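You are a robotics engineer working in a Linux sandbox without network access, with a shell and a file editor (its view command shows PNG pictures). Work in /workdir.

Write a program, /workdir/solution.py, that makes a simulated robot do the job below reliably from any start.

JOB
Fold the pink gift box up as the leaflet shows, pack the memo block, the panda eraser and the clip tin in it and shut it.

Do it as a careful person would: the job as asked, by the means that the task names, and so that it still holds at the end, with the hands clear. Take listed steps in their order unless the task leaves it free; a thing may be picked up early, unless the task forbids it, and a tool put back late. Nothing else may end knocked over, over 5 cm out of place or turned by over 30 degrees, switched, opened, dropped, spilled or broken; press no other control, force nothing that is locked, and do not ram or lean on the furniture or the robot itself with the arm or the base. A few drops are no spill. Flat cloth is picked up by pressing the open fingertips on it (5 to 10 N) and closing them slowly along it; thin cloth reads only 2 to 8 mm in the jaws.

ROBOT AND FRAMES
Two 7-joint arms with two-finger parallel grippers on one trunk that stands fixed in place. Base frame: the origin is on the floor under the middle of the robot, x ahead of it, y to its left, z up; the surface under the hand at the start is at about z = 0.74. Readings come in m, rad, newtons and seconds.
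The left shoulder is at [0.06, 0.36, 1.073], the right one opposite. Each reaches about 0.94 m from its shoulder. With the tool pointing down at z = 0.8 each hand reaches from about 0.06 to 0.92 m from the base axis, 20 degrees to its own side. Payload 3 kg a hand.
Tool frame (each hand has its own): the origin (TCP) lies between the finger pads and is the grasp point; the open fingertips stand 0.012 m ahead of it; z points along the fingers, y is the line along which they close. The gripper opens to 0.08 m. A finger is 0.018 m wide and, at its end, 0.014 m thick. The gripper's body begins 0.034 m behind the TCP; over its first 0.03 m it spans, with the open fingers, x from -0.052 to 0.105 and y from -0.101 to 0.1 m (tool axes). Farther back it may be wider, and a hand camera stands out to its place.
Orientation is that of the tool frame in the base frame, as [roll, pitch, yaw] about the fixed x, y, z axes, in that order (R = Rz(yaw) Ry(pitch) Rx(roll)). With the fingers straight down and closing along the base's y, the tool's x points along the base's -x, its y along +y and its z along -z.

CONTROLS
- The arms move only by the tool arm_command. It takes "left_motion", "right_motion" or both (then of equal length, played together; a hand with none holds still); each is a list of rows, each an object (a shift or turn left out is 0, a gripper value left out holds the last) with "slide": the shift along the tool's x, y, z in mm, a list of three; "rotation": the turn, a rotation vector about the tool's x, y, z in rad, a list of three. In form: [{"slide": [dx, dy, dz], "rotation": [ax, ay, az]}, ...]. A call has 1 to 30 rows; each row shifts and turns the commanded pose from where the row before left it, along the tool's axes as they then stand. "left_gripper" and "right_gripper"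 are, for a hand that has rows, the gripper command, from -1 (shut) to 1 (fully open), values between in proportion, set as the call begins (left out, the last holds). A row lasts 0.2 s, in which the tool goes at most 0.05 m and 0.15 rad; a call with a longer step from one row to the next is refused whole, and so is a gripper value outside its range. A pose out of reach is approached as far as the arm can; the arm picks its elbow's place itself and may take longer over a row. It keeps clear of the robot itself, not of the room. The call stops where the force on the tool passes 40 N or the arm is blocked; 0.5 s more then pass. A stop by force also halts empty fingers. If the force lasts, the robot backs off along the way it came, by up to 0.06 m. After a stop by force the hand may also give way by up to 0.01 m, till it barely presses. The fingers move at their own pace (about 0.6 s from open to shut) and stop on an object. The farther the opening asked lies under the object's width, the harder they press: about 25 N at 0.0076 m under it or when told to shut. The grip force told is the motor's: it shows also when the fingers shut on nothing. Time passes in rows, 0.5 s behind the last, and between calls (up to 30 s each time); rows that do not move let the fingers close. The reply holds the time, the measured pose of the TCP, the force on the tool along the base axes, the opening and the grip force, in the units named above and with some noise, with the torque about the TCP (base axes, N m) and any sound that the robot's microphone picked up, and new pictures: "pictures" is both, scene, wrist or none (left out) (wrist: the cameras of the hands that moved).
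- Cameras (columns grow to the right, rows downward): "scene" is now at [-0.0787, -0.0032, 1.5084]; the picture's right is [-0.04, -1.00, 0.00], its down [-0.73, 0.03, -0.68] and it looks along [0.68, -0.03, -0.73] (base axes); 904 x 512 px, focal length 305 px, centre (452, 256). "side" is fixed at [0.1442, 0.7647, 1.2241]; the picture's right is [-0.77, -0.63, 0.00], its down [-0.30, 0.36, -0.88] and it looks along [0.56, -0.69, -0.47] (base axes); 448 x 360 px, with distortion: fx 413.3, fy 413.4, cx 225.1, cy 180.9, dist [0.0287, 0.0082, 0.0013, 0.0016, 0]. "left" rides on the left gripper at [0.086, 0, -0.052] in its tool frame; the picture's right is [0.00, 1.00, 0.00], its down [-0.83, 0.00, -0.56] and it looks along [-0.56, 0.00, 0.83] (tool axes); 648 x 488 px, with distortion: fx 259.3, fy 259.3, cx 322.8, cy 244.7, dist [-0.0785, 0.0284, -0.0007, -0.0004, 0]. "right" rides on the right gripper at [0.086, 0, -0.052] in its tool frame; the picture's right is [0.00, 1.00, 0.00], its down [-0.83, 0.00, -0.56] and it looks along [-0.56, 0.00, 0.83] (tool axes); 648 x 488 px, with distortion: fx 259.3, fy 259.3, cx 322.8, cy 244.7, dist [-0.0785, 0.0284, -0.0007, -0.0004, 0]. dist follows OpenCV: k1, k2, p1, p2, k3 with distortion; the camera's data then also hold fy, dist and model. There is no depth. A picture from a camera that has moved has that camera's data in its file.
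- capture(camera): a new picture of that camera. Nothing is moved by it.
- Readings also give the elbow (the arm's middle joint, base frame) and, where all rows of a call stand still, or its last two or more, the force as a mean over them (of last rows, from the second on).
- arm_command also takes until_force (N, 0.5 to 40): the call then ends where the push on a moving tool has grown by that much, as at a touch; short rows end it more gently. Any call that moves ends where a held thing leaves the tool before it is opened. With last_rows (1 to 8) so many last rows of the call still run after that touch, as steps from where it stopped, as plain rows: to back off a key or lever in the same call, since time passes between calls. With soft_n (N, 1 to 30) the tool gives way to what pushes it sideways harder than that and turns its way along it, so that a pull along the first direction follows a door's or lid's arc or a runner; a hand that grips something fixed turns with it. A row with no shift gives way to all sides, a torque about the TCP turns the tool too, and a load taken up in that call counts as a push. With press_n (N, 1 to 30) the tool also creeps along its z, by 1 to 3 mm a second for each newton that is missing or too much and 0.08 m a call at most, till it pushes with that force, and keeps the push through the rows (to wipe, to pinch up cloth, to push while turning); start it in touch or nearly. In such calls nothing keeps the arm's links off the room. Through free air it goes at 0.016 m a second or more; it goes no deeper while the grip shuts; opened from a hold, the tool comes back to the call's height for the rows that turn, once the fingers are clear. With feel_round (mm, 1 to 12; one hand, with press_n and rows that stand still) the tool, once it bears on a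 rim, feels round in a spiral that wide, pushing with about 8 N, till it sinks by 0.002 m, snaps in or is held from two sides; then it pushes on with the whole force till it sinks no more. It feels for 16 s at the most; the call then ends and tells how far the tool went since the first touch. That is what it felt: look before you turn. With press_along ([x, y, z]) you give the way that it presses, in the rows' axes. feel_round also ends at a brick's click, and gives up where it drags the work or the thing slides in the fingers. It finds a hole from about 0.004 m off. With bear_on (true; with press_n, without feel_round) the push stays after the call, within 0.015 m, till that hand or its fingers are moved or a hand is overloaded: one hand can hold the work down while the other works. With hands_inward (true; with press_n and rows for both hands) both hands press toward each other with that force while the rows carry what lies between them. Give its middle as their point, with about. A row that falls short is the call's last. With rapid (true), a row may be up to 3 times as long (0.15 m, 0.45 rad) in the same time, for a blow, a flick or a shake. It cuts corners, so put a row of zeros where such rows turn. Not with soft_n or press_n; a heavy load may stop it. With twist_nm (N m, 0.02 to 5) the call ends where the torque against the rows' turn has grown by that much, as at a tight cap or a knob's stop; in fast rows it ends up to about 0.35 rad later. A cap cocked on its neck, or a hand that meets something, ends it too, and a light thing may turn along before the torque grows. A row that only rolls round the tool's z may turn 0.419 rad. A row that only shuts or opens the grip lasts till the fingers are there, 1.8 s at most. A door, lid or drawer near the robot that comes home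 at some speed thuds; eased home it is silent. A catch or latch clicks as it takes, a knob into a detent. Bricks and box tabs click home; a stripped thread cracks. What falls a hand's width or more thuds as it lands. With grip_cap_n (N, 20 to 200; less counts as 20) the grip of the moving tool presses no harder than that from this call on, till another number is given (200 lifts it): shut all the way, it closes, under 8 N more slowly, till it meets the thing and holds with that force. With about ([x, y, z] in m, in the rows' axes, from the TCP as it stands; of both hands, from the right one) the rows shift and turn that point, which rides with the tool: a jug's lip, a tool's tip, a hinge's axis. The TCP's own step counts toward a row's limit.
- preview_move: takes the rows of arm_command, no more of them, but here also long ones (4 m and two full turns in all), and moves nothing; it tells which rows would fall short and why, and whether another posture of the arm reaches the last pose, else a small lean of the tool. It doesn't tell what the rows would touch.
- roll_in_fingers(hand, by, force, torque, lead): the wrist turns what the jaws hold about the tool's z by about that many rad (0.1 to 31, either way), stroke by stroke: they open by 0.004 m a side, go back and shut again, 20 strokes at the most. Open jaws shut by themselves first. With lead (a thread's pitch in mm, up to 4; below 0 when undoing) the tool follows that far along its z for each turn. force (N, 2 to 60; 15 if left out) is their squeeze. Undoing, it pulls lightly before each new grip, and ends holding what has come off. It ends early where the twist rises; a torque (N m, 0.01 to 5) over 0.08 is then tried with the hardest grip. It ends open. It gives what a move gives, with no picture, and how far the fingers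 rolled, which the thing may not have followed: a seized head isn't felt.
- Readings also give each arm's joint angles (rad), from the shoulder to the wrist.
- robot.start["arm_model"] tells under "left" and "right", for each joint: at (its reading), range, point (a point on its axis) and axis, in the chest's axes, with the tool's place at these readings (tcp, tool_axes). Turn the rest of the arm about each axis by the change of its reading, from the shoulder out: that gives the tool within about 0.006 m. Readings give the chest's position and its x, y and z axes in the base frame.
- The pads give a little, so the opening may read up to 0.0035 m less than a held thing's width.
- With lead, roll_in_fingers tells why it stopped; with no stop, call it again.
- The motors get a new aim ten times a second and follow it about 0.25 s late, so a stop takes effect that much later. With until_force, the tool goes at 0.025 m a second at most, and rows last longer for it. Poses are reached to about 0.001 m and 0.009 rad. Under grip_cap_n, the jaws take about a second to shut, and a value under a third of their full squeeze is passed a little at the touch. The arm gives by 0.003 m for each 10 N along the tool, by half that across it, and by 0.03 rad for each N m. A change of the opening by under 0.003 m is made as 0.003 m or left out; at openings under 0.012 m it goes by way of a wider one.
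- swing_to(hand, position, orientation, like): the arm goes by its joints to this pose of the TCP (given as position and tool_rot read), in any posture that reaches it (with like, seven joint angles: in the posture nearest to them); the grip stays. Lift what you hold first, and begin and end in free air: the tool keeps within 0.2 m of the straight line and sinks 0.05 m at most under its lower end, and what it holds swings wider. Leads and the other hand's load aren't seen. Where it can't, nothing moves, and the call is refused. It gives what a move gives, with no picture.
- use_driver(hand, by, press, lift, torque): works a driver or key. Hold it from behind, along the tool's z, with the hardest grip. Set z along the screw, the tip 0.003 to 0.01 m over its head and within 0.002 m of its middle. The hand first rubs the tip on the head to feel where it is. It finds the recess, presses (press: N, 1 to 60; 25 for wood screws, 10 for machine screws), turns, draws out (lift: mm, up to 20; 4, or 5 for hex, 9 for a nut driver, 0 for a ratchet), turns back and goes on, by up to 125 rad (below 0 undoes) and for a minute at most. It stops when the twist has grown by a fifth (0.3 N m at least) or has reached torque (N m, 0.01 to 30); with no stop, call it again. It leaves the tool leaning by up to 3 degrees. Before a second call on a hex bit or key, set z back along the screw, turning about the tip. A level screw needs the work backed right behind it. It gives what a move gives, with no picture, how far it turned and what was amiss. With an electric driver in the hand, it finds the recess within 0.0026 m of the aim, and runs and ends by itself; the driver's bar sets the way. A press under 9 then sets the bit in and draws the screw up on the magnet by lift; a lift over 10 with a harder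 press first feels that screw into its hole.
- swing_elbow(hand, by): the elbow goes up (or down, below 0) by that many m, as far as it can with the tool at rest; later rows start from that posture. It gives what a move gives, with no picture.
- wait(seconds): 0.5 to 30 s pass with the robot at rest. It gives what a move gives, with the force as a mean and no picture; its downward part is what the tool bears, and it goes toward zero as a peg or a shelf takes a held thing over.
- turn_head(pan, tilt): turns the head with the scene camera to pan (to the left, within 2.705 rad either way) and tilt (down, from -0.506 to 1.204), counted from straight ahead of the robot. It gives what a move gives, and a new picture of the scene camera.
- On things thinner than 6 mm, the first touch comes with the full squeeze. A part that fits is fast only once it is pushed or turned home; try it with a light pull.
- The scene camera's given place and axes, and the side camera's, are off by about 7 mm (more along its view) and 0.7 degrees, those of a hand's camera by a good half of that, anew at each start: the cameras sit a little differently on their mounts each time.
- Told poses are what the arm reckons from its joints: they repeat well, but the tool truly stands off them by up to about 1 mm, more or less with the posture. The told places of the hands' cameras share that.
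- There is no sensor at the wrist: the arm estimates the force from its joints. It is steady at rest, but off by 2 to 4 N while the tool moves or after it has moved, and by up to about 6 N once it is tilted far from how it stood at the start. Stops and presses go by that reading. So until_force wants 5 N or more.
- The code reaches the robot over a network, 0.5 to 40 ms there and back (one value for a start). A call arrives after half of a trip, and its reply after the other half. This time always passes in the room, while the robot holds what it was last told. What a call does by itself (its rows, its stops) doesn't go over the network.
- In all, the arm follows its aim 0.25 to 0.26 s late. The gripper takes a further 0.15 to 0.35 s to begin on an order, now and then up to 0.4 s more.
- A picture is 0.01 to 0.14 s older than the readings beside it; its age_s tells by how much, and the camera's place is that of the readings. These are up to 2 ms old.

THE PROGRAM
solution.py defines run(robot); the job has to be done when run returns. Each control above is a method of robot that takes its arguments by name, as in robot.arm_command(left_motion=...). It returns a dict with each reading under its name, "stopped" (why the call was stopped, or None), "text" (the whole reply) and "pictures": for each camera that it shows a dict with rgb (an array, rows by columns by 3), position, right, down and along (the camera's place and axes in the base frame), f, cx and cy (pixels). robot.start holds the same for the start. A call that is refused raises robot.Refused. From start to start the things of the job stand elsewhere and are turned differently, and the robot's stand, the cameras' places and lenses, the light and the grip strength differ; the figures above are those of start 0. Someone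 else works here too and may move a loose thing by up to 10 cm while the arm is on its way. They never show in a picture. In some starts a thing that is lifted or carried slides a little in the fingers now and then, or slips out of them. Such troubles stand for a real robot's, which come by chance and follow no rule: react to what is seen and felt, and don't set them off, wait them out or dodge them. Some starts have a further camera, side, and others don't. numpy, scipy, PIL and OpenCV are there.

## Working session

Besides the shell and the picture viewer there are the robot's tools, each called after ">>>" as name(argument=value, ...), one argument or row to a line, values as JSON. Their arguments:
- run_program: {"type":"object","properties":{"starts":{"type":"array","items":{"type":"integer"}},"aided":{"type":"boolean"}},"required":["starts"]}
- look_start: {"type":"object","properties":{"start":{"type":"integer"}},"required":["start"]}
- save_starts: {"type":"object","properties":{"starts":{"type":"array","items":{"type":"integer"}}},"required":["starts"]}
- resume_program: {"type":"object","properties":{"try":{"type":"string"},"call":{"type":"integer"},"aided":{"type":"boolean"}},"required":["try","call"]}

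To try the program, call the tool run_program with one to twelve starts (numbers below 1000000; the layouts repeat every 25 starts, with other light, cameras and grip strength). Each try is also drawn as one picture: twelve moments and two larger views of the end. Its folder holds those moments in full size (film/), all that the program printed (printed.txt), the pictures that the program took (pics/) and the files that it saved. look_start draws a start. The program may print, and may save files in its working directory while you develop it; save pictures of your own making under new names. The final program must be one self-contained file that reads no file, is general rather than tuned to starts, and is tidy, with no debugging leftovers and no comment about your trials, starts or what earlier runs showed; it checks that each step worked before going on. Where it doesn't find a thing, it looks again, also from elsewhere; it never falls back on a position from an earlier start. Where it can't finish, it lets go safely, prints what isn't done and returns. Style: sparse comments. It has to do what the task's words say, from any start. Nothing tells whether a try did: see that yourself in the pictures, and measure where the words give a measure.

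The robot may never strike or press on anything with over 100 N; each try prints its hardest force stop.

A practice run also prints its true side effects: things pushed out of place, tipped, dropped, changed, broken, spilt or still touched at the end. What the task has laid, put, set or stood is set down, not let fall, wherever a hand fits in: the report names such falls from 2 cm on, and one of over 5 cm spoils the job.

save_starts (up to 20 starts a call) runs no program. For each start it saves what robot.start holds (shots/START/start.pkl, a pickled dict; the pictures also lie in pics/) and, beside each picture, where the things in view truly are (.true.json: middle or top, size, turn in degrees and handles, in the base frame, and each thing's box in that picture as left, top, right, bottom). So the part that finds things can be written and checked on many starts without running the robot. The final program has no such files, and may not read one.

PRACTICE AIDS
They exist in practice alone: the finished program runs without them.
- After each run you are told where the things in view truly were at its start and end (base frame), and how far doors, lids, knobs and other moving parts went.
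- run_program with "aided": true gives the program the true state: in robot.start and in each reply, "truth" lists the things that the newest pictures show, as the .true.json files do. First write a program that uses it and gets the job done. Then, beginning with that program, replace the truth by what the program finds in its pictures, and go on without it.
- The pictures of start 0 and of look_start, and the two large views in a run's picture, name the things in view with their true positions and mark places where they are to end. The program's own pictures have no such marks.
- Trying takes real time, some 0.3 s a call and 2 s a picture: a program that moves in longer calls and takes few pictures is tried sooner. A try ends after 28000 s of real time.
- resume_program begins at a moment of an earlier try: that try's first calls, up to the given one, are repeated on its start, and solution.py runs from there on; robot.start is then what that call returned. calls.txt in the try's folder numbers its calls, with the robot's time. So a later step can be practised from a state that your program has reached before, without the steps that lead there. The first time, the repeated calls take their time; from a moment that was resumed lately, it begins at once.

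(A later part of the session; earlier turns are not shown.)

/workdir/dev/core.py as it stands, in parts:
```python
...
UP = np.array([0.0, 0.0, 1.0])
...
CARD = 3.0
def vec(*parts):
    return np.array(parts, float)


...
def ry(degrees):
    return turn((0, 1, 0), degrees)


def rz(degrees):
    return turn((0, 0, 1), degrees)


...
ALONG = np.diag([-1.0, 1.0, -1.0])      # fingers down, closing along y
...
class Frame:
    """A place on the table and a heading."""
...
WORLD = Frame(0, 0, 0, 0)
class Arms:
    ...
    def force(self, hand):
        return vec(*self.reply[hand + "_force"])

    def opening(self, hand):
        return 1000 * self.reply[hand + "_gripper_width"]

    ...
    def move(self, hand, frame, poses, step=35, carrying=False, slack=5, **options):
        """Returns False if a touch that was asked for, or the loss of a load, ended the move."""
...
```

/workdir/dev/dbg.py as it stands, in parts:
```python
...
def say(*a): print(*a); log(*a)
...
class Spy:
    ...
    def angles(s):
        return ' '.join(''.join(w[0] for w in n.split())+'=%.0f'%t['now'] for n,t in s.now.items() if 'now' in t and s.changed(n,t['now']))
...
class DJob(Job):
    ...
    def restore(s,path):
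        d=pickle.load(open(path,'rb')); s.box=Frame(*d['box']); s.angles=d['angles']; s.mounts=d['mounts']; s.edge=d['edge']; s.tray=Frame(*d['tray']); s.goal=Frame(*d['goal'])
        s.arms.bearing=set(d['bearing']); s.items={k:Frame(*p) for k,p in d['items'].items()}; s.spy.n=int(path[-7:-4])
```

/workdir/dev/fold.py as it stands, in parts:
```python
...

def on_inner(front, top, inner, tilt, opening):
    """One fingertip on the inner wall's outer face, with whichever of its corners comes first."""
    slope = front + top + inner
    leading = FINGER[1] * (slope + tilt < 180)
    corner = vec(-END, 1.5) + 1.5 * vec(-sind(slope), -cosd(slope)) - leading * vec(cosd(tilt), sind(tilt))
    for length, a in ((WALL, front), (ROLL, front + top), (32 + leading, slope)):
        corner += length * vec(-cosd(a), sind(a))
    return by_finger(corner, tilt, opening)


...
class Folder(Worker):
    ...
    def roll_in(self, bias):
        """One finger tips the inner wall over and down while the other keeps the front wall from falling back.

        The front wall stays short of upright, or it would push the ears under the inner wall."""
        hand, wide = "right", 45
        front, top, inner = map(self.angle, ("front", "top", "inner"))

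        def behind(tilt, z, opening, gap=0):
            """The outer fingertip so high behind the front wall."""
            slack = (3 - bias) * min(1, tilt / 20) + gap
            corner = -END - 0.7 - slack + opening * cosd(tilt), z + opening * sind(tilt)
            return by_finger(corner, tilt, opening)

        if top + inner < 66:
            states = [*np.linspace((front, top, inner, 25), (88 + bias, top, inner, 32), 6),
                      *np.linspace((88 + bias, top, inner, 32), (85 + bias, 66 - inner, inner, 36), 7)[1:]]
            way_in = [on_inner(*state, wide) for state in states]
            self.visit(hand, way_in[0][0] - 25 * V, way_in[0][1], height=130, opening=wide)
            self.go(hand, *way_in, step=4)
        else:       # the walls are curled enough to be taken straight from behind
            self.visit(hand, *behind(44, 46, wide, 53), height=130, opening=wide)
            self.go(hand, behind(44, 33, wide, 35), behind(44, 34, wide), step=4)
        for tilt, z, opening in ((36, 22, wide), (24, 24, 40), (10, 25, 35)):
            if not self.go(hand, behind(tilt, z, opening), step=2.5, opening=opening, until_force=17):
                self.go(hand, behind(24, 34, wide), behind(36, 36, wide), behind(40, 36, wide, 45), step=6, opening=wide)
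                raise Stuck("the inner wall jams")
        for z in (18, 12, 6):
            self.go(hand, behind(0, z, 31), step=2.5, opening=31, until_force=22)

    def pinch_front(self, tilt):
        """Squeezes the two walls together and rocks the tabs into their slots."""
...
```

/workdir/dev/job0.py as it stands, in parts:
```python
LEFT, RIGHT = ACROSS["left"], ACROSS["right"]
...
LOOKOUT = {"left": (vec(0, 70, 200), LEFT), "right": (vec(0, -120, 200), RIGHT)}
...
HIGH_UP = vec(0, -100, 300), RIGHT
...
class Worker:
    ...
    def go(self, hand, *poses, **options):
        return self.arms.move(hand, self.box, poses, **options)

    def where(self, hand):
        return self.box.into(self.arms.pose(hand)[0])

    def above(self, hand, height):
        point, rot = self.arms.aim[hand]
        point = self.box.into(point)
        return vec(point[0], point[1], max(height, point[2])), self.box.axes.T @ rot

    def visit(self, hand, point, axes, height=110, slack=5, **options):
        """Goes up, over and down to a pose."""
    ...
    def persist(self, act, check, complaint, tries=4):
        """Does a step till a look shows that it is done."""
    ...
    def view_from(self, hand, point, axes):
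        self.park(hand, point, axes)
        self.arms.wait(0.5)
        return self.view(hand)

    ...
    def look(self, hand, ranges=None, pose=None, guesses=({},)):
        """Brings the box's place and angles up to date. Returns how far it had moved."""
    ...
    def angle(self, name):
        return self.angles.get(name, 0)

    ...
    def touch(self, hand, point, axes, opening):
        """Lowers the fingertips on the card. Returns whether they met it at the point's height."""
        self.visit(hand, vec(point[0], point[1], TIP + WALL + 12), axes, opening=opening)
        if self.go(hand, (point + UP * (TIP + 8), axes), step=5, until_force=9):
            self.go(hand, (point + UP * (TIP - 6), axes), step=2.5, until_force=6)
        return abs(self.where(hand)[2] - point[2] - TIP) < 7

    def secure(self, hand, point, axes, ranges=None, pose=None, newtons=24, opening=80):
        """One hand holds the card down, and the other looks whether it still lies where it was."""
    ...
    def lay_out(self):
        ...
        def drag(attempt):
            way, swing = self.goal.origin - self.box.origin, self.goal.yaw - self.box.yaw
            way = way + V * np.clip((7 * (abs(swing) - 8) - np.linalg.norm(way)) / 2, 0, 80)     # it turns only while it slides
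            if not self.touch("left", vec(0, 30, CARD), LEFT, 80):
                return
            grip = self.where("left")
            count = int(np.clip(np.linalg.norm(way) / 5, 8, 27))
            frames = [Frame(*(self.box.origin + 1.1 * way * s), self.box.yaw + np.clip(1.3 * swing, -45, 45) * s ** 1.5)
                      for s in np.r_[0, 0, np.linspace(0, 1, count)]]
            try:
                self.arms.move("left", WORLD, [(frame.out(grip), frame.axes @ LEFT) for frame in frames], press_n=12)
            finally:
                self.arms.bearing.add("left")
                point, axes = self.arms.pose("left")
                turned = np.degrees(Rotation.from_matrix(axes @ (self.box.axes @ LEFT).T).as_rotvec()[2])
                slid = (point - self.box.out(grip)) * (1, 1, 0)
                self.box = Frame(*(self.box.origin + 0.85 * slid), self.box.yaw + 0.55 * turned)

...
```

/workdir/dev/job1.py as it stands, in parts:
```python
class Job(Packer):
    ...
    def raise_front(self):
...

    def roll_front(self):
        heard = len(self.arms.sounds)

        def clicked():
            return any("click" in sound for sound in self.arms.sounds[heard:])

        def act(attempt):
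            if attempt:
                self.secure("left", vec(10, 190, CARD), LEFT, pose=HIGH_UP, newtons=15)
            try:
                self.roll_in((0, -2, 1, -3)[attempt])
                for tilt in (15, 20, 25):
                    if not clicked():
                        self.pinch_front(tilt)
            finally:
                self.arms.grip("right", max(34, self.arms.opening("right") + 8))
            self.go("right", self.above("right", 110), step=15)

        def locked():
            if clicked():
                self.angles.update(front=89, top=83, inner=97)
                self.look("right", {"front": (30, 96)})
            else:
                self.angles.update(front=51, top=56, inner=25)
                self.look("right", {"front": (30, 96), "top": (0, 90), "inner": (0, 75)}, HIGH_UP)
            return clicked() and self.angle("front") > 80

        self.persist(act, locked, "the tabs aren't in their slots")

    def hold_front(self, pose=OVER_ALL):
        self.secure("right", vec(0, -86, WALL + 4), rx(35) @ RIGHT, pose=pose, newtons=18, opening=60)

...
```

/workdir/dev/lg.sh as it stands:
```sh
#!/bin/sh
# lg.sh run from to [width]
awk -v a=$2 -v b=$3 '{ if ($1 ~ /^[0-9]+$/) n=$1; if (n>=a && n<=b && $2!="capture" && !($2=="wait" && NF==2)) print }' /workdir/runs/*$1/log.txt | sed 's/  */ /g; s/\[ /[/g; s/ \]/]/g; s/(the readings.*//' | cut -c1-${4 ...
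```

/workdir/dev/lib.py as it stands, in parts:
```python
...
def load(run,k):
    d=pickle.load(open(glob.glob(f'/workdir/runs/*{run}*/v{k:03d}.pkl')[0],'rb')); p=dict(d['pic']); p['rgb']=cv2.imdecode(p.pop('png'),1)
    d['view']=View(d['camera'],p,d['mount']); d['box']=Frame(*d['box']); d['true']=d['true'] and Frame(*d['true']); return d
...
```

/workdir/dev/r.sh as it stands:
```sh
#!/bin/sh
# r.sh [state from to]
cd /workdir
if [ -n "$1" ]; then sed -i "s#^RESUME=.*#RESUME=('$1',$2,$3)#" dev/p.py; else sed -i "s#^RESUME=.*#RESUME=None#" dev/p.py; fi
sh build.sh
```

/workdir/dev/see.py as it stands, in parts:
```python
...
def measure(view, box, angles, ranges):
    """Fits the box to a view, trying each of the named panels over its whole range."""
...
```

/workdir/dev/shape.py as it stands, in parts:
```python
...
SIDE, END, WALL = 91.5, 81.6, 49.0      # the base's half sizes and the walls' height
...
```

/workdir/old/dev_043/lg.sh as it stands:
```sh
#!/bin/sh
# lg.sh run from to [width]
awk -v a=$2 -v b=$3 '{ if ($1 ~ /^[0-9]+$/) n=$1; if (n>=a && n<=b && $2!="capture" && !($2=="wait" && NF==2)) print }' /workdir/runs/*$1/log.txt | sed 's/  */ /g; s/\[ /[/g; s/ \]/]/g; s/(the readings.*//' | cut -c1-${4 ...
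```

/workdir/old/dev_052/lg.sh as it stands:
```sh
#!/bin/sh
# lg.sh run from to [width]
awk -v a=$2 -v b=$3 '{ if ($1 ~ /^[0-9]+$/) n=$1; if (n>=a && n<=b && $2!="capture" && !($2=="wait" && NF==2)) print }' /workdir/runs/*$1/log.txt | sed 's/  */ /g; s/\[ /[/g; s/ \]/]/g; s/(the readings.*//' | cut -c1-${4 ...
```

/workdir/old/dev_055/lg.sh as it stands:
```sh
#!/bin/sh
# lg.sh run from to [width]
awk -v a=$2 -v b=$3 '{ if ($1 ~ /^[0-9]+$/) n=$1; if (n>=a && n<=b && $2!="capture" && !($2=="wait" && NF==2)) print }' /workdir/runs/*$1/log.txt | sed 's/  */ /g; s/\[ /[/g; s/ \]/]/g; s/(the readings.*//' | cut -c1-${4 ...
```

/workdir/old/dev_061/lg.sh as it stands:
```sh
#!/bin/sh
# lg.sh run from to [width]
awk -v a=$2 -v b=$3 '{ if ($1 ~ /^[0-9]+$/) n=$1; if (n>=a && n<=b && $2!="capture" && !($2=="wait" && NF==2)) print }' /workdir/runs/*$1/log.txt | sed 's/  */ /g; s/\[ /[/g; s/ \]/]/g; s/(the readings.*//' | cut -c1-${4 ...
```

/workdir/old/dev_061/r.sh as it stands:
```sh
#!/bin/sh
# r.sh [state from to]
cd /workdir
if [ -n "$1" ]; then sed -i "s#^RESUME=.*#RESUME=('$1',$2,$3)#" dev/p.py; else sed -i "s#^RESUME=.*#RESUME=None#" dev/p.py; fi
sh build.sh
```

```bash
cd /workdir; cat > dev/t25.py <<'E'

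def run(robot):
    j=DJob(robot); j.restore('/workdir/runs/063_start82/state%03d.pkl'%S0); j.spy.n=112; j.spy.hard=-100
    j.box=Frame(492,179.2,740,-0.8); j.angles={'far':25}; j.arms.bearing=set()
    def drag(dx,axes,press,step,deep=0):
        if not j.touch('left',vec(0,30,CARD),axes,80): return say('no touch')
        grip=j.where('left')-UP*deep; count=int(abs(dx)/step); b0=j.box.origin.copy()
        frames=[Frame(*(j.box.origin+U*dx*s),j.box.yaw) for s in np.r_[0,0,np.linspace(0,1,count)]]
        res='ok'
        try: j.arms.move('left',WORLD,[(f.out(grip),f.axes@axes) for f in frames],**(dict(press_n=press) if press else {}))
        except Stuck: res='HARD'
        F=j.arms.force('left')
        j.arms.bearing.add('left'); j.go('left',j.above('left',80))
        j.view_from('left',*LOOKOUT['left']) if 0 else None
        r=j.robot.capture(camera='left'); t=j.spy.T['pink gift box']; j.box=Frame(1000*t['centre'][0],1000*t['centre'][1]-1,740,t['yaw'])
        return res,int(j.box.origin[0]-b0[0]),F.round().tolist()
    for name,a in dict(A=(LEFT,12,5),B=(LEFT,7,5),C=(ALONG,12,5),D=(LEFT,0,5,3),F=(LEFT,12,2.5)).items():
        out=[]
        for k in range(3):
            out.append(drag(66,*a))
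            if j.box.origin[0]>505: drag((492-j.box.origin[0])*1.1,LEFT,12,5)
        say(name,out)
E
S0=$(ls runs/063_start82/state*.pkl | head -1 | grep -o '[0-9]*\.pkl' | cut -c1-3 | sed 's/^0*//'); cd dev; (cat core.py shape.py see.py job0.py fold.py pack.py job1.py dbg.py; echo "S0=$S0"; cat t25.py) > ../solution.py; echo $S0
```

```text
37
```

>>> resume_program(
  try="063_start82",
  call=112,
  aided=true,
)

```text
start 82: the program ran to its end; ended at 440 s after 175 calls; force stops 10, the hardest at 40 N; side effects: none; picture: runs/064_start82/film.png
truly, at the start (base frame, m): pink gift box middle [0.514, 0.095, 0.741], turned -2.0 degrees; memo block middle [0.516, -0.215, 0.753], turned -65.0 degrees; pink gift box inside top [0.514, 0.097, 0.743], turned -2.0 degrees; panda eraser middle [0.59, -0.186, 0.752], turned -74.0 degrees; clip tin middle [0.434, -0.248, 0.753], turned -68.0 degrees; pink gift box right side middle [0.63, 0.092, 0.741], turned to 0.0 degrees (shut 90.0, open 0.0); pink gift box right back ear middle [0.633, 0.197, 0.741], turned to 0.0 degrees (shut 90.0, open 0.0); pink gift box back wall middle [0.517, 0.201, 0.741], turned to -0.0 degrees (shut 90.0, open 0.0); pink gift box right front ear middle [0.627, -0.016, 0.741], turned to -0.0 degrees (shut 90.0, open 0.0); gift box leaflet middle [0.872, 0.171, 0.873], turned -96.0 degrees; pink gift box right lid wing middle [0.626, 0.302, 0.741], turned to 0.0 degrees (shut 90.0, open 0.0); pink gift box front wall middle [0.511, -0.011, 0.741], turned to -0.0 degrees (shut 90.0, open 0.0); blue present tray middle [0.509, -0.218, 0.746], turned -158.0 degrees; pink gift box wall top middle [0.51, -0.039, 0.741], turned to -0.0 degrees (shut 90.0,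 open 0.0); pink gift box lid middle [0.52, 0.302, 0.741], turned to 0.0 degrees (shut 90.0, open 0.0); pink gift box inner wall middle [0.509, -0.066, 0.741], turned to -0.0 degrees (shut 90.0, open 0.0)
truly, at the end (base frame, m): pink gift box middle [0.509, 0.156, 0.741], turned 0.0 degrees; memo block middle [0.516, -0.215, 0.753], turned -65.0 degrees; pink gift box inside top [0.509, 0.157, 0.743], turned 0.0 degrees; panda eraser middle [0.59, -0.186, 0.752], turned -74.0 degrees; clip tin middle [0.434, -0.248, 0.753], turned -68.0 degrees; pink gift box back wall middle [0.509, 0.262, 0.741], turned to -0.0 degrees (shut 90.0, open 0.0); pink gift box left side middle [0.393, 0.156, 0.744], turned to 5.7 degrees (shut 90.0, open 0.0); pink gift box left back ear middle [0.393, 0.261, 0.744], turned to 0.0 degrees (shut 90.0, open 0.0); pink gift box right side middle [0.623, 0.156, 0.752], turned to 24.9 degrees (shut 90.0, open 0.0); pink gift box front wall middle [0.509, 0.049, 0.742], turned to 0.0 degrees (shut 90.0, open 0.0); pink gift box right back ear middle [0.623, 0.261, 0.752], turned to 0.2 degrees (shut 90.0, open 0.0); pink gift box left front ear middle [0.393, 0.048, 0.744], turned to 0.5 degrees (shut 90.0, open 0.0); pink gift box wall top middle [0.509, 0.021, 0.742], turned to -0.0 degrees (shut 90.0, open 0.0); pink gift box lid middle [0.509, 0.363, 0.741], turned to -0.0 degrees (shut 90.0, open 0.0); pink gift box right front ear middle [0.623, 0.048, 0.752], turned to 0.5 degrees (shut 90.0, open 0.0); pink gift box inner wall middle [0.509, -0.006, 0.742], turned to 0.0 degrees (shut 90.0, open 0.0)
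truly, parts that move: pink gift box right side turns from 90 (shut) to 0 (open) degrees: 0 at the start, 0 to 53.4 on the way, 24.9 at the end; pink gift box right back ear turns from 90 (shut) to 0 (open) degrees: 0 at the start, 0 to 0.2 on the way, 0.2 at the end; pink gift box back wall turns from 90 (shut) to 0 (open) degrees: -0 at the start, -1.3 to 0.1 on the way, -0 at the end; pink gift box right front ear turns from 90 (shut) to 0 (open) degrees: -0 at the start, -0 to 2.6 on the way, 0.5 at the end; pink gift box right lid wing turns from 90 (shut) to 0 (open) degrees: 0 at the start, 0 to 0.1 on the way, 0.1 at the end; pink gift box front wall turns from 90 (shut) to 0 (open) degrees: -0 at the start, -0 to 3.2 on the way, 0 at the end; pink gift box wall top turns from 90 (shut) to 0 (open) degrees: -0 at the start, -0 to -0 on the way, -0 at the end; pink gift box lid turns from 90 (shut) to 0 (open) degrees: 0 at the start, -0.1 to 0 on the way, -0 at the end
HARD at call 116
HARD at call 123
HARD at call 130
A [('HARD', 1, [0.0, 2.0, 1.0]), ('HARD', 4, [1.0, 2.0, 0.0]), ('HARD', 6, [-1.0, -0.0, 0.0])]
B [('ok', 46, [-4.0, 2.0, 6.0]), ('ok', 40, [-4.0, 1.0, 7.0]), ('ok', 38, [-2.0, 2.0, 7.0])]
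HARD at call 179
HARD at call 186
HARD at call 193
HARD at call 207
C [('HARD', 11, [-2.0, 1.0, -1.0]), ('HARD', 4, [1.0, 1.0, -1.0]), ('HARD', 10, [-1.0, 1.0, 0.0])]
HARD at call 221
HARD at call 228
HARD at call 235
D [('HARD', 2, [-1.0, 1.0, 1.0]), ('HARD', 4, [1.0, 3.0, 0.0]), ('HARD', 24, [-1.0, 2.0, 0.0])]
F [('ok', 47, [-4.0, 0.0, 9.0]), ('ok', 46, [-5.0, 2.0, 11.0]), ('ok', 45, [-5.0, 0.0, 12.0])]
```

```bash
cd /workdir; for r in 063_start77 060_start72 057_start51; do n=$(grep "STAGE roll_front" runs/$r/log.txt | awk '{print $5}'); echo "== $r"; sh dev/lg.sh $r $((n+5)) $((n+26)) 120; done; sh dev/lg.sh 060_start63 215 250 130 | sed 's/doubt \[[^]]*\]//'
```

```text
== 063_start77
200 r [-0.2 -72.1 45.3] e[-0.2 -0.3 2.5] F [-1 -2 5] w40 |o15 [0 -1 1] -0 wt=97 iw=12 fw=90 lfe=94 rfe=94 ls=90 
201 r [-0.4 -68.3 43.] e[-0.4 0.3 3.4] F [0 0 7] w36 |o15 [0 -1 1] -0 wt=98 iw=24 rs=90 
202 r [0.1 -67.4 34.7] e[0.1 -0.6 5.] F [1 -2 9] w31/3N |o15 [0 -1 1] -0 iw=43 rfe=93 lfe=93 
203 r [-0.2 -67.6 26.8] e[-0.2 -0.8 3.1] F [-2 -3 7] w31/4N |o14 [0 -1 1] -0 iw=50 
204 r [0.2 -67.8 19.7] e[0.2 -1. 2.] F [0 -1 5] w31/3N |o15 [0 -1 1] -0 iw=54 
205 r [-0.9 -72.6 19.3] e[-0.9 0.4 1.6] F [0 5 2] w24/18N |o15 [-1 -1 2] -0 iw=71 fw=89 wt=90 lfe=90 rfe=90 ls=89 rs=89 
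206 r [-0.7 -73.5 19.1] F [-4 1 4] w21/21N |o15 [-1 -1 1] -0 iw=82 wt=83 
207 r [-0.8 -76.9 19.8] e[-0.8 -1.8 -0.6] F [-1 -2 0] w15/20N |o15 [-1 -1 2] -0 iw=99 wt=73 ls=88 
209 r [-1. -79. 20.2] F [-1 -3 -2] w12/21N |o15 [-1 -1 3] -0 1 fw=90 iw=107 l=4 wt=70 bw=-5 
211 r [-1. -80.5 20.2] F [0 4 -4] w12/23N |o16 [-1 -1 4] -0 2 iw=109 l=5 wt=71 bw=-7 
213 r [-0.4 -79.9 20.2] e[-0.4 -1.7 1.5] F [-1 -3 2] w9/20N |o15 [0 -2 1] -0 iw=102 l=0 wt=79 bw=-0 
215 r [-1.1 -77.4 19.9] F [0 -1 -1] w31 |o15 [0 -2 1] -0 iw=100 
217 r [0.4 -77. 18.7] e[0.4 -4. 1.] F [-1 -7 4] w9/18N |o15 [0 1 1] -0 wt=81 heard: click, click
218 r [0.4 -77. 18.7] e[0.4 -4. 1.] F [1 -6 3] w9/24N |o15 [0 1 1] -0 fw=90 
219 r [-0.2 -77.4 18.9] e[-0.2 -2.3 -1.5] F [2 -5 -2] w10/22N |o15 [0 1 3] -0 1 fw=90 l=4 bw=-5 
221 r [-0.8 -78.3 20.] F [-1 2 -3] w11/25N |o15 [0 0 4] -0 2 l=6 bw=-7 
== 060_start72
242 r [-0.8 -71.4 46.1] e[-0.8 0.3 3.3] F [1 0 4] w40 |o15 [0 0 1] 0 wt=95 iw=10 lfe=94 rfe=94 ls=90 rs=90 
243 r [-0.9 -68.8 44.5] e[-0.9 -0.2 4.9] F [-1 -1 6] w35 |o15 [0 0 1] 0 wt=98 iw=21 lfe=93 rfe=93 
244 r [-0.1 -71. 37.4] e[-0.1 -4.2 7.7] ea3 F [-1 -7 3] w24/8N |o16 [1 1 1] 0 iw=49 rfe=92 stopped in row 4 (right hand)
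245 r [0.7 -66.6 34.5] e[0.7 0.2 4.8] F [-1 -9 10] w33/5N |o16 [1 1 1] 0 iw=42 wt=97 lfe=90 rfe=90 
246 r [1.3 -66.6 29.2] e[1.3 0.2 5.5] F [-2 -10 12] w33/6N |o16 [1 1 1] 0 iw=47 
247 r [1.7 -66.6 23.] e[1.7 0.2 5.3] F [0 -10 11] w33/6N |o16 [1 1 1] 0 iw=51 
248 r [1.7 -70.9 21.9] e[1.7 2.1 4.2] F [1 -3 7] w23/23N |o16 [1 2 1] 0 iw=69 fw=89 wt=92 rfe=90 lfe=90 rs=89 
249 r [1.7 -70.9 21.9] e[1.7 2.1 4.2] F [0 -4 8] w23/22N |o16 [1 2 1] 0 iw=70 ls=89 
250 r [1.3 -74.1 22.2] e[1.3 0.9 1.8] F [1 -7 5] w18/23N |o16 [1 2 1] 0 iw=88 wt=80 rs=89 
251 wait iw=88
252 r [1.3 -76.4 22.7] e[1.3 1.1 1.8] F [1 -4 3] w14/24N |o16 [1 2 3] 0 1 iw=100 l=3 wt=73 bw=-4 
254 r [0.6 -78.1 22.8] e[0.6 1.9 1.9] F [3 -1 3] w13/19N |o16 [0 2 3] 0 1 fw=90 iw=110 l=5 wt=70 bw=-6 
256 r [0.7 -77.4 22.] e[0.7 0.8 3.3] F [-2 -8 8] w9/26N |o16 [0 2 1] 0 iw=100 l=0 wt=81 bw=-0 heard: click, click
258 r [-0.3 -72.7 19.9] e[-0.3 3.3 0.2] F [-1 0 1] w31 |o16 [0 2 1] 0 iw=99 
260 r [-0.3 -73.1 20.3] e[-0.3 2.9 0.6] F [-1 0 1] w39 |o16 [0 2 1] 0 
261 r [-0.7 -73.4 110.7] e[-0.7 2.6 0.7] F [0 0 0] w39 |o17 [0 2 1] 0 
262 r [-0.3 -118.6 200.] F [0 -1 1] w80 |o16 [0 2 1] 0 
== 057_start51
195 r [-0.7 -71.9 45.3] e[-0.7 -0.2 2.5] F [-1 -1 5] w40 |o14 [0 0 1] 0 wt=97 fw=90 lfe=92 rfe=92 ls=90 
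196 r [0.1 -68. 43.9] e[0.1 0.6 4.3] F [-1 -1 5] w36 |o15 [0 0 1] 0 wt=98 iw=24 rs=90 
197 r [-1.3 -68. 34.5] e[-1.3 -1.2 4.8] ea3 F [0 -2 1] w30/4N |o15 [1 1 2] 0 iw=46 wt=97 lfe=91 rfe=91 stopped in row 4 
198 r [0.3 -66.5 31.7] e[0.3 0.3 2.] F [-4 -4 3] w32/3N |o15 [1 1 1] 0 
199 r [1. -66.5 26.8] e[1. 0.3 3.1] F [-1 -3 8] w32/4N |o15 [1 1 1] 0 iw=50 fw=90 wt=98 
200 r [0.6 -66.3 19.5] e[0.6 0.5 1.8] F [0 -5 5] w32/4N |o15 [1 1 1] 0 iw=53 
201 r [0.1 -70.6 18.9] e[0.1 2.4 1.2] F [-1 3 2] w25/17N |o15 [0 1 2] 0 iw=66 fw=89 wt=94 lfe=90 rfe=90 
202 r [0.1 -71.1 18.7] e[0.1 1.9 1.] F [-1 2 2] w24/19N |o15 [0 1 2] 0 iw=71 wt=91 ls=89 
203 r [-0. -73.6 19.4] F [-3 1 -2] w21/17N |o14 [0 0 2] 0 iw=79 l=1 wt=85 bw=-2 
205 r [0.4 -77. 20.7] F [-1 -1 -1] w17/14N |o14 [1 0 3] 0 iw=92 wt=77 
207 r [-0.1 -78.2 19.7] e[-0.1 1.8 -1.2] F [0 3 -2] w18/15N |o15 [0 0 3] -1 1 iw=95 l=3 wt=75 bw=-4 
209 r [0.4 -79.1 21.2] e[0.4 -0.9 2.5] F [-6 -5 8] w9/18N |o14 [0 0 2] 0 fw=90 iw=108 l=0 wt=72 bw=-0 ls=88 
211 r [0.5 -74.9 19.3] F [-2 0 -1] w31 |o15 [1 0 2] 0 iw=101 wt=78 
213 r [1.5 -76.2 19.4] e[1.5 -3.2 1.7] F [-1 -9 4] w9/21N |o16 [2 3 1] 0 iw=97 wt=83 heard: click, click
214 r [1.5 -76.2 19.3] e[1.5 -3.2 1.6] F [0 -9 3] w9/21N |o16 [2 3 1] 0 
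215 r [1.1 -76.6 19.5] e[1.1 -1.6 -0.9] F [0 -3 -2] w10/21N |o16 [1 3 3] 0 1 l=3 bw=-4 
215 r [3. -67.6 149.] F [1 1 1] w34 |o3 [2 -4 2] -1 iw=36 wt=56 fw=51 rfe=88 
216 l [9.3 188.3 39.7] e[0.9 0.5 24.5] F [1 -2 -1] w80 |o2 [2 -4 2] -1 
217 l [9.5 189.1 150.5] F [1 -2 -1] w80 |o1 [2 -4 2] -1 lfe=88 rs=85 ls=86 
218 r [3.1 -67.4 148.9] F [1 1 1] w34 |o3 [2 -4 2] -1 
219 l [9.6 188.9 150.5] F [1 -2 -1] w80 |o1 [2 -4 2] -1 
220 r [-0.1 -98.3 299.1] e[-0.1 1.7 -0.9] F [-1 0 1] w80 |o1 [2 -4 2] -1 
FIT v25 right good 163 0.74 at [559.4 228.1] -0.9  err [-0.3 -2.6] -0.2 front=50(None) top=50(56.0) inner=34(35
223 r [-0.3 -97.8 299.3] e[-0.3 2.2 -0.7] F [0 1 1] w80 |o1 [1 3 2] -0 
224 l [9.9 190. 73.5] F [0 -3 1] w80 |o1 [1 3 2] -0 
225 l [10. 191.2 22.9] F [1 -2 0] w80 |o1 [1 3 2] -0 
226 l [9.9 190.6 15.3] e[-0.1 0.6 6.6] F [0 0 2] w80 |o1 [1 3 2] -0 TOUCH
227 l [9.9 190.6 15.1] F [-6 0 16] w80 |o1 [1 3 1] -0 
228 r [-0.6 -98.1 299.5] e[-0.6 1.9 -0.5] F [0 1 1] w80 |o17 [1 3 1] -0 
FIT v26 right good 166 0.92 at [559.6 227.6] -0.8  err [-0.2 -3.1] 0.0 
231 r [-1.4 -131.8 69.5] F [3 1 -1] w45 |o12 [0 3 2] -0 
232 r [-2.1 -80.3 58.2] e[-2.1 -1.1 0.2] F [0 0 1] w45 |o16 [0 3 1] -0 fw=77 
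233 r [-2.6 -76.3 46.2] e[-2.6 -0.4 1.5] F [1 0 2] w45 |o15 [0 3 1] -0 wt=66 iw=46 lfe=89 rfe=89 ls=87 
234 r [-2. -73.7 45.8] e[-2. 0.1 3.] F [0 0 6] w40 |o15 [0 3 1] -0 iw=55 fw=78 ls=90 
235 r [-2.1 -68.7 44.] e[-2.1 0.9 4.4] F [1 3 2] w35/3N |o15 [0 3 1] -0 iw=67 wt=64 fw=83 stopped in row 3 (right hand): the held 
236 r [-0.8 -68.9 41.] F [-1 4 4] w34/2N |o15 [0 3 1] -0 iw=68 wt=66 fw=84 rs=90 
237 r [0.1 -67.3 29.8] F [-1 2 3] w31 |o16 [0 3 1] -0 iw=63 fw=88 wt=87 
238 r [0.1 -67.1 23.5] F [0 1 3] w31 |o15 [0 3 1] -0 iw=64 wt=90 
239 r [0.2 -67.1 17.6] F [-1 1 3] w31 |o16 [0 3 1] -0 iw=65 
240 r [-0.1 -70.4 17.9] e[-0.1 2.6 0.2] F [0 6 1] w22/22N |o14 [0 2 2] -0 iw=78 wt=86 
241 r [-0.1 -70.4 17.9] e[-0.1 2.6 0.2] F [0 6 1] w22/22N |o14 [0 2 1] -0 
242 r [-0.8 -73.1 18.5] e[-0.8 2. -1.9] F [0 7 -2] w20/22N |o15 [0 1 3] -0 1 iw=84 l=3 wt=82 bw=-4 
244 r [-0.6 -76.3 18.9] e[-0.6 1.3 -2.] F [0 3 0] w15/22N |o15 [0 1 3] -0 1 fw=89 iw=98 wt=74 
246 r [-0.7 -79.2 18.9] e[-0.7 0.8 -2.] F [1 5 -1] w12/22N |o15 [0 0 4] -0 2 fw=90 iw=110 l=5 wt=70 bw=-7 
248 r [-0. -78.6 18.7] F [-2 3 2] w9/22N |o14 [0 0 1] -0 iw=100 l=0 wt=81 bw=-0 heard: click, click
250 r [0.3 -76.6 18.8] F [1 1 0] w31 |o14 [0 0 2] -0 iw=98 
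```

```bash
cd /workdir; cat > dev/t26.py <<'E'

def run(robot):
    j=DJob(robot); j.restore('/workdir/runs/'+STATE); j.spy.n=N; j.arms.bearing=set()
    j.angles.update(front=51,top=56,inner=25)
    for pose in (HIGH_UP,LOOKOUT['right'],(vec(-60,-110,200),ALONG),(vec(-80,-110,150),ry(-15)@ALONG),(vec(-40,-150,180),rz(40)@ALONG)):
        j.view_from('right',*pose)
E
ls runs/063_start75/state* runs/060_start63/state*; cd dev; (cat core.py shape.py see.py job0.py fold.py pack.py job1.py dbg.py; echo "STATE='063_start75/state231.pkl'; N=239"; cat t26.py) > ../solution.py
```

```text
runs/060_start63/state045.pkl
runs/060_start63/state109.pkl
runs/060_start63/state142.pkl
runs/060_start63/state164.pkl
runs/060_start63/state203.pkl
runs/060_start63/state256.pkl
runs/060_start63/state339.pkl
runs/060_start63/state364.pkl
runs/060_start63/state437.pkl
runs/060_start63/state490.pkl
runs/063_start75/state038.pkl
runs/063_start75/state138.pkl
runs/063_start75/state170.pkl
runs/063_start75/state192.pkl
runs/063_start75/state231.pkl
```

>>> resume_program(
  try="063_start75",
  call=239,
  aided=true,
)

```text
start 75: the program ran to its end; ended at 492 s after 15 calls; force stops 1, the hardest at 40 N; side effects: none; picture: runs/065_start75/film.png
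truly, at the start (base frame, m): pink gift box middle [0.591, 0.111, 0.741], turned -13.0 degrees; memo block middle [0.663, -0.159, 0.753], turned 112.0 degrees; pink gift box inside top [0.591, 0.113, 0.743], turned -13.0 degrees; panda eraser middle [0.587, -0.185, 0.752], turned 103.0 degrees; clip tin middle [0.746, -0.131, 0.753], turned 109.0 degrees; pink gift box left back ear middle [0.501, 0.239, 0.741], turned to 0.0 degrees (shut 90.0, open 0.0); pink gift box left lid wing middle [0.533, 0.339, 0.741], turned to 0.0 degrees (shut 90.0, open 0.0); pink gift box back wall middle [0.614, 0.215, 0.741], turned to -0.0 degrees (shut 90.0, open 0.0); pink gift box lid middle [0.636, 0.313, 0.741], turned to 0.0 degrees (shut 90.0, open 0.0); pink gift box left side middle [0.478, 0.136, 0.741], turned to 0.0 degrees (shut 90.0, open 0.0); pink gift box lid flap middle [0.657, 0.407, 0.741], turned to 0.0 degrees (shut 90.0, open 0.0); pink gift box right lid wing middle [0.74, 0.293, 0.741], turned to 0.0 degrees (shut 90.0, open 0.0); pink gift box right back ear middle [0.727, 0.189, 0.741], turned to 0.0 degrees (shut 90.0, open 0.0); blue present tray middle [0.67, -0.157, 0.746], turned 19.0 degrees; pink gift box right side middle [0.704, 0.086, 0.741], turned to 0.0 degrees (shut 90.0, open 0.0); pink gift box left front ear middle [0.454, 0.031, 0.741], turned to -0.0 degrees (shut 90.0, open 0.0)
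truly, at the end (base frame, m): pink gift box middle [0.558, 0.225, 0.742], turned 0.0 degrees; memo block middle [0.663, -0.159, 0.753], turned 112.0 degrees; pink gift box inside top [0.558, 0.227, 0.743], turned 0.0 degrees; panda eraser middle [0.587, -0.185, 0.752], turned 103.0 degrees; clip tin middle [0.746, -0.131, 0.753], turned 109.0 degrees; pink gift box inner wall middle [0.559, 0.089, 0.8], turned to 1.2 degrees (shut 90.0, open 0.0); pink gift box right back ear middle [0.625, 0.303, 0.768], turned to 91.0 degrees (shut 90.0, open 0.0); pink gift box back wall middle [0.558, 0.331, 0.742], turned to -0.0 degrees (shut 90.0, open 0.0); pink gift box left back ear middle [0.493, 0.303, 0.768], turned to 90.8 degrees (shut 90.0, open 0.0); pink gift box lid middle [0.558, 0.432, 0.741], turned to 0.0 degrees (shut 90.0, open 0.0); pink gift box wall top middle [0.559, 0.108, 0.78], turned to 1.1 degrees (shut 90.0, open 0.0); pink gift box right lid wing middle [0.664, 0.436, 0.742], turned to 0.2 degrees (shut 90.0, open 0.0); pink gift box front wall middle [0.559, 0.127, 0.759], turned to 46.6 degrees (shut 90.0, open 0.0); pink gift box left front ear middle [0.494, 0.146, 0.768], turned to 88.9 degrees (shut 90.0, open 0.0); pink gift box left lid wing middle [0.453, 0.436, 0.742], turned to 0.2 degrees (shut 90.0, open 0.0); pink gift box right side middle [0.652, 0.225, 0.766], turned to 85.1 degrees (shut 90.0, open 0.0)
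truly, parts that move: pink gift box left back ear turns from 90 (shut) to 0 (open) degrees: 0 at the start, -25.9 to 156.2 on the way, 90.8 at the end; pink gift box left lid wing turns from 90 (shut) to 0 (open) degrees: 0 at the start, 0 to 0.2 on the way, 0.2 at the end; pink gift box back wall turns from 90 (shut) to 0 (open) degrees: -0 at the start, -1.4 to 6.4 on the way, -0 at the end; pink gift box lid turns from 90 (shut) to 0 (open) degrees: 0 at the start, -0.3 to 7.2 on the way, 0 at the end; pink gift box left side turns from 90 (shut) to 0 (open) degrees: 0 at the start, -0.4 to 147.2 on the way, 85.7 at the end; pink gift box lid flap turns from 90 (shut) to 0 (open) degrees: 0 at the start, 0 to 0.1 on the way, 0.1 at the end; pink gift box right lid wing turns from 90 (shut) to 0 (open) degrees: 0 at the start, 0 to 0.2 on the way, 0.2 at the end; pink gift box right back ear turns from 90 (shut) to 0 (open) degrees: 0 at the start, -22.9 to 156.7 on the way, 91 at the end
```

```bash
cd /workdir/dev; (cat core.py shape.py see.py job0.py fold.py pack.py job1.py dbg.py; echo "STATE='060_start63/state203.pkl'; N=219"; cat t26.py) > ../solution.py; cat lib.py; cat v.py
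```

```text
import pickle,json,glob,time
for f in ('core','shape','see'): exec(open(f'/workdir/dev/{f}.py').read())
np.set_printoptions(precision=2,suppress=True,linewidth=200)
def shot(n):
    s=pickle.load(open(f'/workdir/shots/{n}/start.pkl','rb')); T={}
    for f in glob.glob(f'/workdir/shots/{n}/pics/*.true.json'): T.update({t['name']:t for t in json.load(open(f))['things']})
    return s,T
def draw(view,fit,k=0,sc=1):
    im=cv2.resize(view.picture['rgb'][...,::-1].copy(),None,fx=sc,fy=sc,interpolation=cv2.INTER_CUBIC)
    v=view.moved(fit.mounts)
    for g in v.project(placed(fit.box,folded(fit.angles),EDGE_NAMES,EDGE_POINTS+1.5*UP)): cv2.circle(im,tuple(np.round((g+.5)*sc-.5).astype(int).tolist()),1,(255,0,0),-1)
    o=sum(len(p[0]) for p in fit.pairs[:k])
    for g,e in zip(fit.pairs[k][3],fit.miss[o:]): cv2.circle(im,tuple(np.round((g+.5)*sc-.5).astype(int).tolist()),2,(0,255,0) if abs(e)<1.5 else (0,0,255),-1)
    return cv2.rotate(im,cv2.ROTATE_180)
def load(run,k):
    d=pickle.load(open(glob.glob(f'/workdir/runs/*{run}*/v{k:03d}.pkl')[0],'rb')); p=dict(d['pic']); p['rgb']=cv2.imdecode(p.pop('png'),1)
    d['view']=View(d['camera'],p,d['mount']); d['box']=Frame(*d['box']); d['true']=d['true'] and Frame(*d['true']); return d
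def sheet(ims,cols):
    while len(ims)%cols: ims.append(ims[0]*0)
    cv2.imwrite('/workdir/pics/a.png',np.vstack([np.hstack(ims[i:i+cols]) for i in range(0,len(ims),cols)]))
import sys
exec(open('/workdir/dev/lib.py').read())
ims=[]; sc=float(sys.argv[2])
for a in sys.argv[3:]:
    run,k=a.split(':'); d=load(run,int(k)); v=d['view']
    f=Fit([v],d['box'],d['angles'],{n:6 for n in PANELS if n in d['angles'] or PANELS[n][0] in d['angles']})
    im=draw(v,f,0,2)[-int(2*v.size[1]):]; im=cv2.resize(im,None,fx=sc/2,fy=sc/2,interpolation=cv2.INTER_AREA); cv2.putText(im,a+' %.2f'%f.share,(3,14),0,.5,(255,0,0),1); ims.append(im)
h=min(i.shape[0] for i in ims); sheet([i[:h] for i in ims],int(sys.argv[1]))
```

>>> resume_program(
  try="060_start63",
  call=219,
  aided=true,
)

```text
start 63: the program ran to its end; ended at 446 s after 15 calls; force stops 1, the hardest at 40 N; side effects: none; picture: runs/066_start63/film.png
truly, at the start (base frame, m): pink gift box middle [0.654, 0.24, 0.741], turned 17.0 degrees; memo block middle [0.724, -0.141, 0.753], turned 155.0 degrees; pink gift box inside top [0.654, 0.241, 0.743], turned 17.0 degrees; panda eraser middle [0.687, -0.212, 0.752], turned 146.0 degrees; clip tin middle [0.765, -0.063, 0.753], turned 152.0 degrees; pink gift box back wall middle [0.623, 0.341, 0.741], turned to -0.0 degrees (shut 90.0, open 0.0); pink gift box left back ear middle [0.513, 0.307, 0.741], turned to 0.0 degrees (shut 90.0, open 0.0); pink gift box left side middle [0.543, 0.206, 0.741], turned to 0.0 degrees (shut 90.0, open 0.0); pink gift box lid middle [0.594, 0.438, 0.741], turned to 0.0 degrees (shut 90.0, open 0.0); pink gift box left lid wing middle [0.492, 0.41, 0.741], turned to 0.0 degrees (shut 90.0, open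 0.0); pink gift box front wall middle [0.685, 0.138, 0.741], turned to -0.0 degrees (shut 90.0, open 0.0); pink gift box left front ear middle [0.575, 0.103, 0.741], turned to -0.0 degrees (shut 90.0, open 0.0); pink gift box right back ear middle [0.735, 0.375, 0.741], turned to 0.0 degrees (shut 90.0, open 0.0); pink gift box right side middle [0.766, 0.273, 0.741], turned to 0.0 degrees (shut 90.0, open 0.0); pink gift box wall top middle [0.694, 0.111, 0.741], turned to -0.0 degrees (shut 90.0, open 0.0); pink gift box right lid wing middle [0.694, 0.472, 0.741], turned to 0.0 degrees (shut 90.0, open 0.0)
truly, at the end (base frame, m): pink gift box middle [0.56, 0.231, 0.742], turned -1.0 degrees; memo block middle [0.724, -0.141, 0.753], turned 155.0 degrees; pink gift box inside top [0.56, 0.233, 0.743], turned -1.0 degrees; panda eraser middle [0.687, -0.212, 0.752], turned 146.0 degrees; clip tin middle [0.765, -0.063, 0.753], turned 152.0 degrees; pink gift box inner wall middle [0.558, 0.14, 0.801], turned to 35.8 degrees (shut 90.0, open 0.0); pink gift box wall top middle [0.558, 0.12, 0.783], turned to 56.0 degrees (shut 90.0, open 0.0); pink gift box lid middle [0.562, 0.438, 0.741], turned to 0.0 degrees (shut 90.0, open 0.0); pink gift box left front ear middle [0.494, 0.152, 0.768], turned to 87.8 degrees (shut 90.0, open 0.0); pink gift box back wall middle [0.561, 0.337, 0.742], turned to -0.0 degrees (shut 90.0, open 0.0); pink gift box front wall middle [0.558, 0.134, 0.761], turned to 51.3 degrees (shut 90.0, open 0.0); pink gift box right back ear middle [0.627, 0.308, 0.768], turned to 91.3 degrees (shut 90.0, open 0.0); pink gift box right lid wing middle [0.668, 0.44, 0.742], turned to 0.3 degrees (shut 90.0, open 0.0); pink gift box left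 back ear middle [0.495, 0.309, 0.768], turned to 91.3 degrees (shut 90.0, open 0.0); pink gift box lid flap middle [0.564, 0.535, 0.742], turned to 0.1 degrees (shut 90.0, open 0.0); pink gift box left lid wing middle [0.457, 0.443, 0.742], turned to 0.2 degrees (shut 90.0, open 0.0)
truly, parts that move: pink gift box back wall turns from 90 (shut) to 0 (open) degrees: -0 at the start, -1.3 to 1 on the way, -0 at the end; pink gift box left back ear turns from 90 (shut) to 0 (open) degrees: 0 at the start, -24.2 to 156.9 on the way, 91.3 at the end; pink gift box left side turns from 90 (shut) to 0 (open) degrees: 0 at the start, 0 to 146.6 on the way, 85.8 at the end; pink gift box lid turns from 90 (shut) to 0 (open) degrees: 0 at the start, -0.3 to 0.4 on the way, 0 at the end; pink gift box left lid wing turns from 90 (shut) to 0 (open) degrees: 0 at the start, 0 to 0.2 on the way, 0.2 at the end; pink gift box front wall turns from 90 (shut) to 0 (open) degrees: -0 at the start, -1.1 to 90.9 on the way, 51.3 at the end; pink gift box left front ear turns from 90 (shut) to 0 (open) degrees: -0 at the start, -23.8 to 157.7 on the way, 87.8 at the end; pink gift box right back ear turns from 90 (shut) to 0 (open) degrees: 0 at the start, -22.8 to 157.1 on the way, 91.3 at the end
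```

```bash
cd /workdir; cat > dev/t27.py <<'E'
exec(open('/workdir/dev/lib.py').read())
exec(open('/workdir/dev/job0.py').read())
class W(Worker):
    def __init__(s): pass
G=[dict(front=a,top=b,inner=c) for a,b,c in ((47,1,1),(51,56,30),(89,83,97),(15,1,1),(30,30,10))]
def trial(run,k,true):
    d=load(run,k); w=W(); w.box=d['true'] or d['box']; w.box=Frame(*(w.box.origin+(2,-3,0)),w.box.yaw+.5); out=[]
    for g in G:
        f=measure(d['view'],w.box,{**d['angles'],**g},{})
        out.append('%3d/%.2f=%3.0f(%2.0f %2.0f %2.0f)'%(f.matched,f.share,f.matched*f.share,*[f.angles[n] for n in ('front','top','inner')]))
    print(run[:3],k,true,' '.join(out))
for k in range(1,6): trial('065_start75',k,'47 1 1')
for k in range(1,6): trial('066_start63',k,'51 56 36')
trial('063_start75',29,'13 ? ?')
E
python3 dev/t27.py; python3 dev/v.py 3 0.66 065_start75:1 065_start75:3 065_start75:4 066_start63:1 066_start63:3 066_start63:4
```

```text
065 1 47 1 1 205/0.86=177(50 -2 -2) 108/0.64= 69(52 58 32) 154/0.71=109(92 83 97) 139/0.58= 81(11  1  1) 205/0.86=177(46 12 -10)
065 2 47 1 1 132/0.72= 95(48 -0 -1)  66/0.77= 51(54 64 37)  45/0.49= 22(83 83 97)  65/0.43= 28(17  1  1) 103/0.79= 81(33 28  7)
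065 3 47 1 1 234/0.87=203(46  1  1) 167/0.65=109(41 56 30) 182/0.75=136(94 83 97) 232/0.86=199(46  3  1) 236/0.87=206(43 14 -7)
065 4 47 1 1 194/0.87=170(45  4  1) 131/0.69= 91(44 58 31) 138/0.71= 98(93 83 97) 193/0.87=169(45  5 -0) 191/0.86=165(44 13 -8)
065 5 47 1 1  59/0.89= 53(47  2  3)  77/0.95= 73(42 56 30)  58/0.72= 42(90 83 97)  47/0.38= 18(15  1  1)  90/0.72= 65(41 23  4)
066 1 51 56 36 144/0.56= 80(60  2  2) 175/0.93=163(54 57 31) 135/0.70= 94(81 83 97) 135/0.52= 70(15  1  1) 178/0.63=113(52 36 14)
066 2 51 56 36  53/0.50= 26(62  1  1)  93/0.99= 92(61 57 33)  90/0.76= 69(87 83 97)  52/0.30= 16(15  1  1)  50/0.39= 19(30 30 10)
066 3 51 56 36 188/0.68=127(44  1  1) 220/0.79=173(50 57 31) 180/0.86=155(89 83 97) 182/0.63=115(15  1  1) 184/0.66=122(30 30 10)
066 4 51 56 36 171/0.68=117(49  1  1) 215/0.82=176(49 61 33) 161/0.87=140(88 82 96) 162/0.60= 98(15  1  1) 172/0.80=138(49 31 10)
066 5 51 56 36  54/0.34= 18(50  1  1)  85/0.85= 72(53 55 29)  37/0.34= 13(77 83 97)  41/0.26= 11(15  1  1)  83/0.53= 44(52 21  9)
063 29 13 ? ? 217/0.88=190(22 -9 -7) 114/0.65= 74(53 58 31) 164/0.73=120(93 83 97) 217/0.88=190(20 -6 -5) 166/0.67=111(14 26  8)
```

View /workdir/pics/a.png

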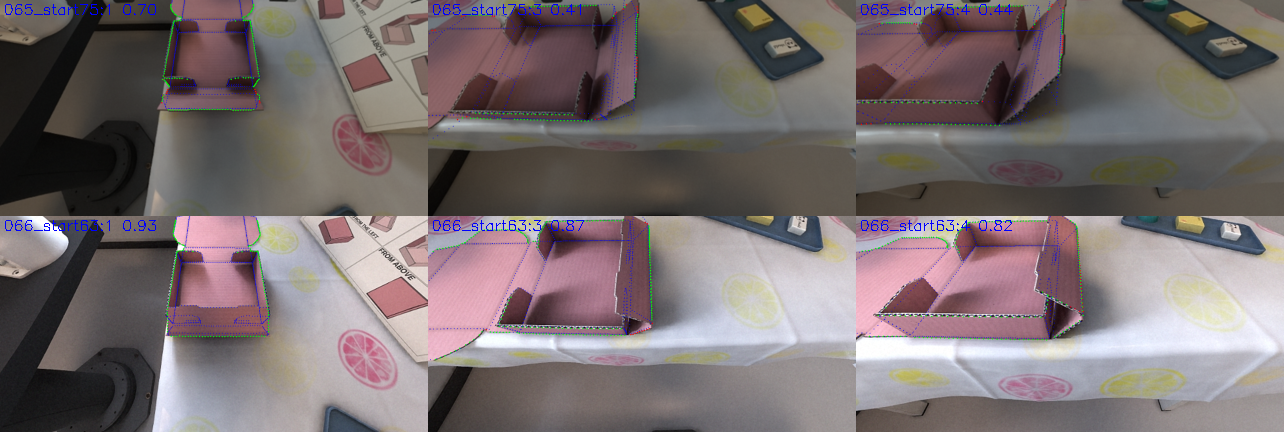

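```bash
cd /workdir; grep -o -h "heard:.*" runs/0[3-6]*/log.txt | sort | uniq -c | sort -rn | head; for f in runs/0[4-6]*/log.txt; do c=$(grep -o "heard:.*" $f | tr '\n' ';'); [ -n "$c" ] && [ "$c" != "heard: click, click;" ] && echo $f $c; done | cut -c1-150
```

```text
     39 heard: click, click
      1 heard: thud
      1 heard: click, click stopped in row 3 (left hand): the force on the tool passed its limit at 40 N (the readings are from after the stop); the commanded pose is now the measured one
      1 heard: click, click stopped in row 2 (left hand): the force on the tool passed its limit at 40 N (the readings are from after the stop); the commanded pose is now the measured one
runs/053_start20/log.txt heard: click, click stopped in row 3 (left hand): the force on the tool passed its limit at 40 N (the readings are from after
runs/053_start4/log.txt heard: thud;
runs/055_start20/log.txt heard: click, click stopped in row 2 (left hand): the force on the tool passed its limit at 40 N (the readings are from after
```

```bash
cd /workdir/dev; python3 - <<'E'
s=open('fold.py').read()
s=s.replace('''def on_inner(front, top, inner, tilt, opening):
    """One fingertip on the inner wall's outer face, with whichever of its corners comes first."""''','''def on_inner(front, top, inner, tilt, along, opening):
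    """One fingertip so far along the inner wall's outer face, with whichever of its corners comes first."""''')
s=s.replace("(32 + leading, slope)","(along + leading, slope)")
s=s.replace('''        if top + inner < 66:
            states = [*np.linspace((front, top, inner, 25), (88 + bias, top, inner, 32), 6),
                      *np.linspace((88 + bias, top, inner, 32), (85 + bias, 66 - inner, inner, 36), 7)[1:]]
''','''        if front > 80 and inner > 80:       # rolled in, with the tabs beside their slots
            self.visit(hand, *behind(0, WALL + 15, 31, 4), opening=31)
            self.go(hand, behind(0, 6, 31, 4), step=3, until_force=12)
            return
        if top + inner < 66:
            upright = 88 + bias, top, inner, 32, 29
            states = [*np.linspace((front, top, inner, 25, 21), upright, 6),
                      *np.linspace(upright, (85 + bias, 66 - inner, inner, 36, 32), 7)[1:]]
''')
open('fold.py','w').write(s)
s=open('job0.py').read()
s=s.replace("count = int(np.clip(np.linalg.norm(way) / 5, 8, 27))","count = int(max(14, np.linalg.norm(way) / 2.5))      # faster, the card judders on the table")
s=s.replace("for frame in frames], press_n=12)","for frame in frames], press_n=10)")
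open('job0.py','w').write(s)
s=open('job1.py').read()
a=s.index('    def roll_front(self):'); b=s.index('    def hold_front(')
s=s[:a]+'''    def roll_front(self):
        heard = len(self.arms.sounds)
        rolled, *sprung = [dict(front=front, top=top, inner=inner)
                           for front, top, inner in ((89, 83, 97), (51, 56, 30), (47, 1, 1), (15, 1, 1))]

        def clicked():
            return any("click" in sound for sound in self.arms.sounds[heard:])

        def act(attempt):
            if self.angle("front") < 36:
                self.raise_front()
            if attempt:
                self.secure("left", vec(10, 190, CARD), LEFT, pose=HIGH_UP, newtons=15)
            try:
                self.roll_in((0, -2, 1, -3)[attempt % 4])
                for tilt in (15, 20, 25):
                    if not clicked():
                        self.pinch_front(tilt)
            finally:
                self.arms.grip("right", max(34, self.arms.opening("right") + 8))
            self.go("right", self.above("right", 110), step=15)

        def locked():
            self.look("right", pose=HIGH_UP, guesses=(rolled, *sprung))
            return clicked() and self.angle("front") > 80 and self.angle("inner") > 80

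        self.persist(act, locked, "the tabs aren't in their slots", tries=6)

'''+s[b:]
open('job1.py','w').write(s)
E
cd ..; sh dev/r.sh 063_start75/state231.pkl 5 6
```

```text
(no output)
```

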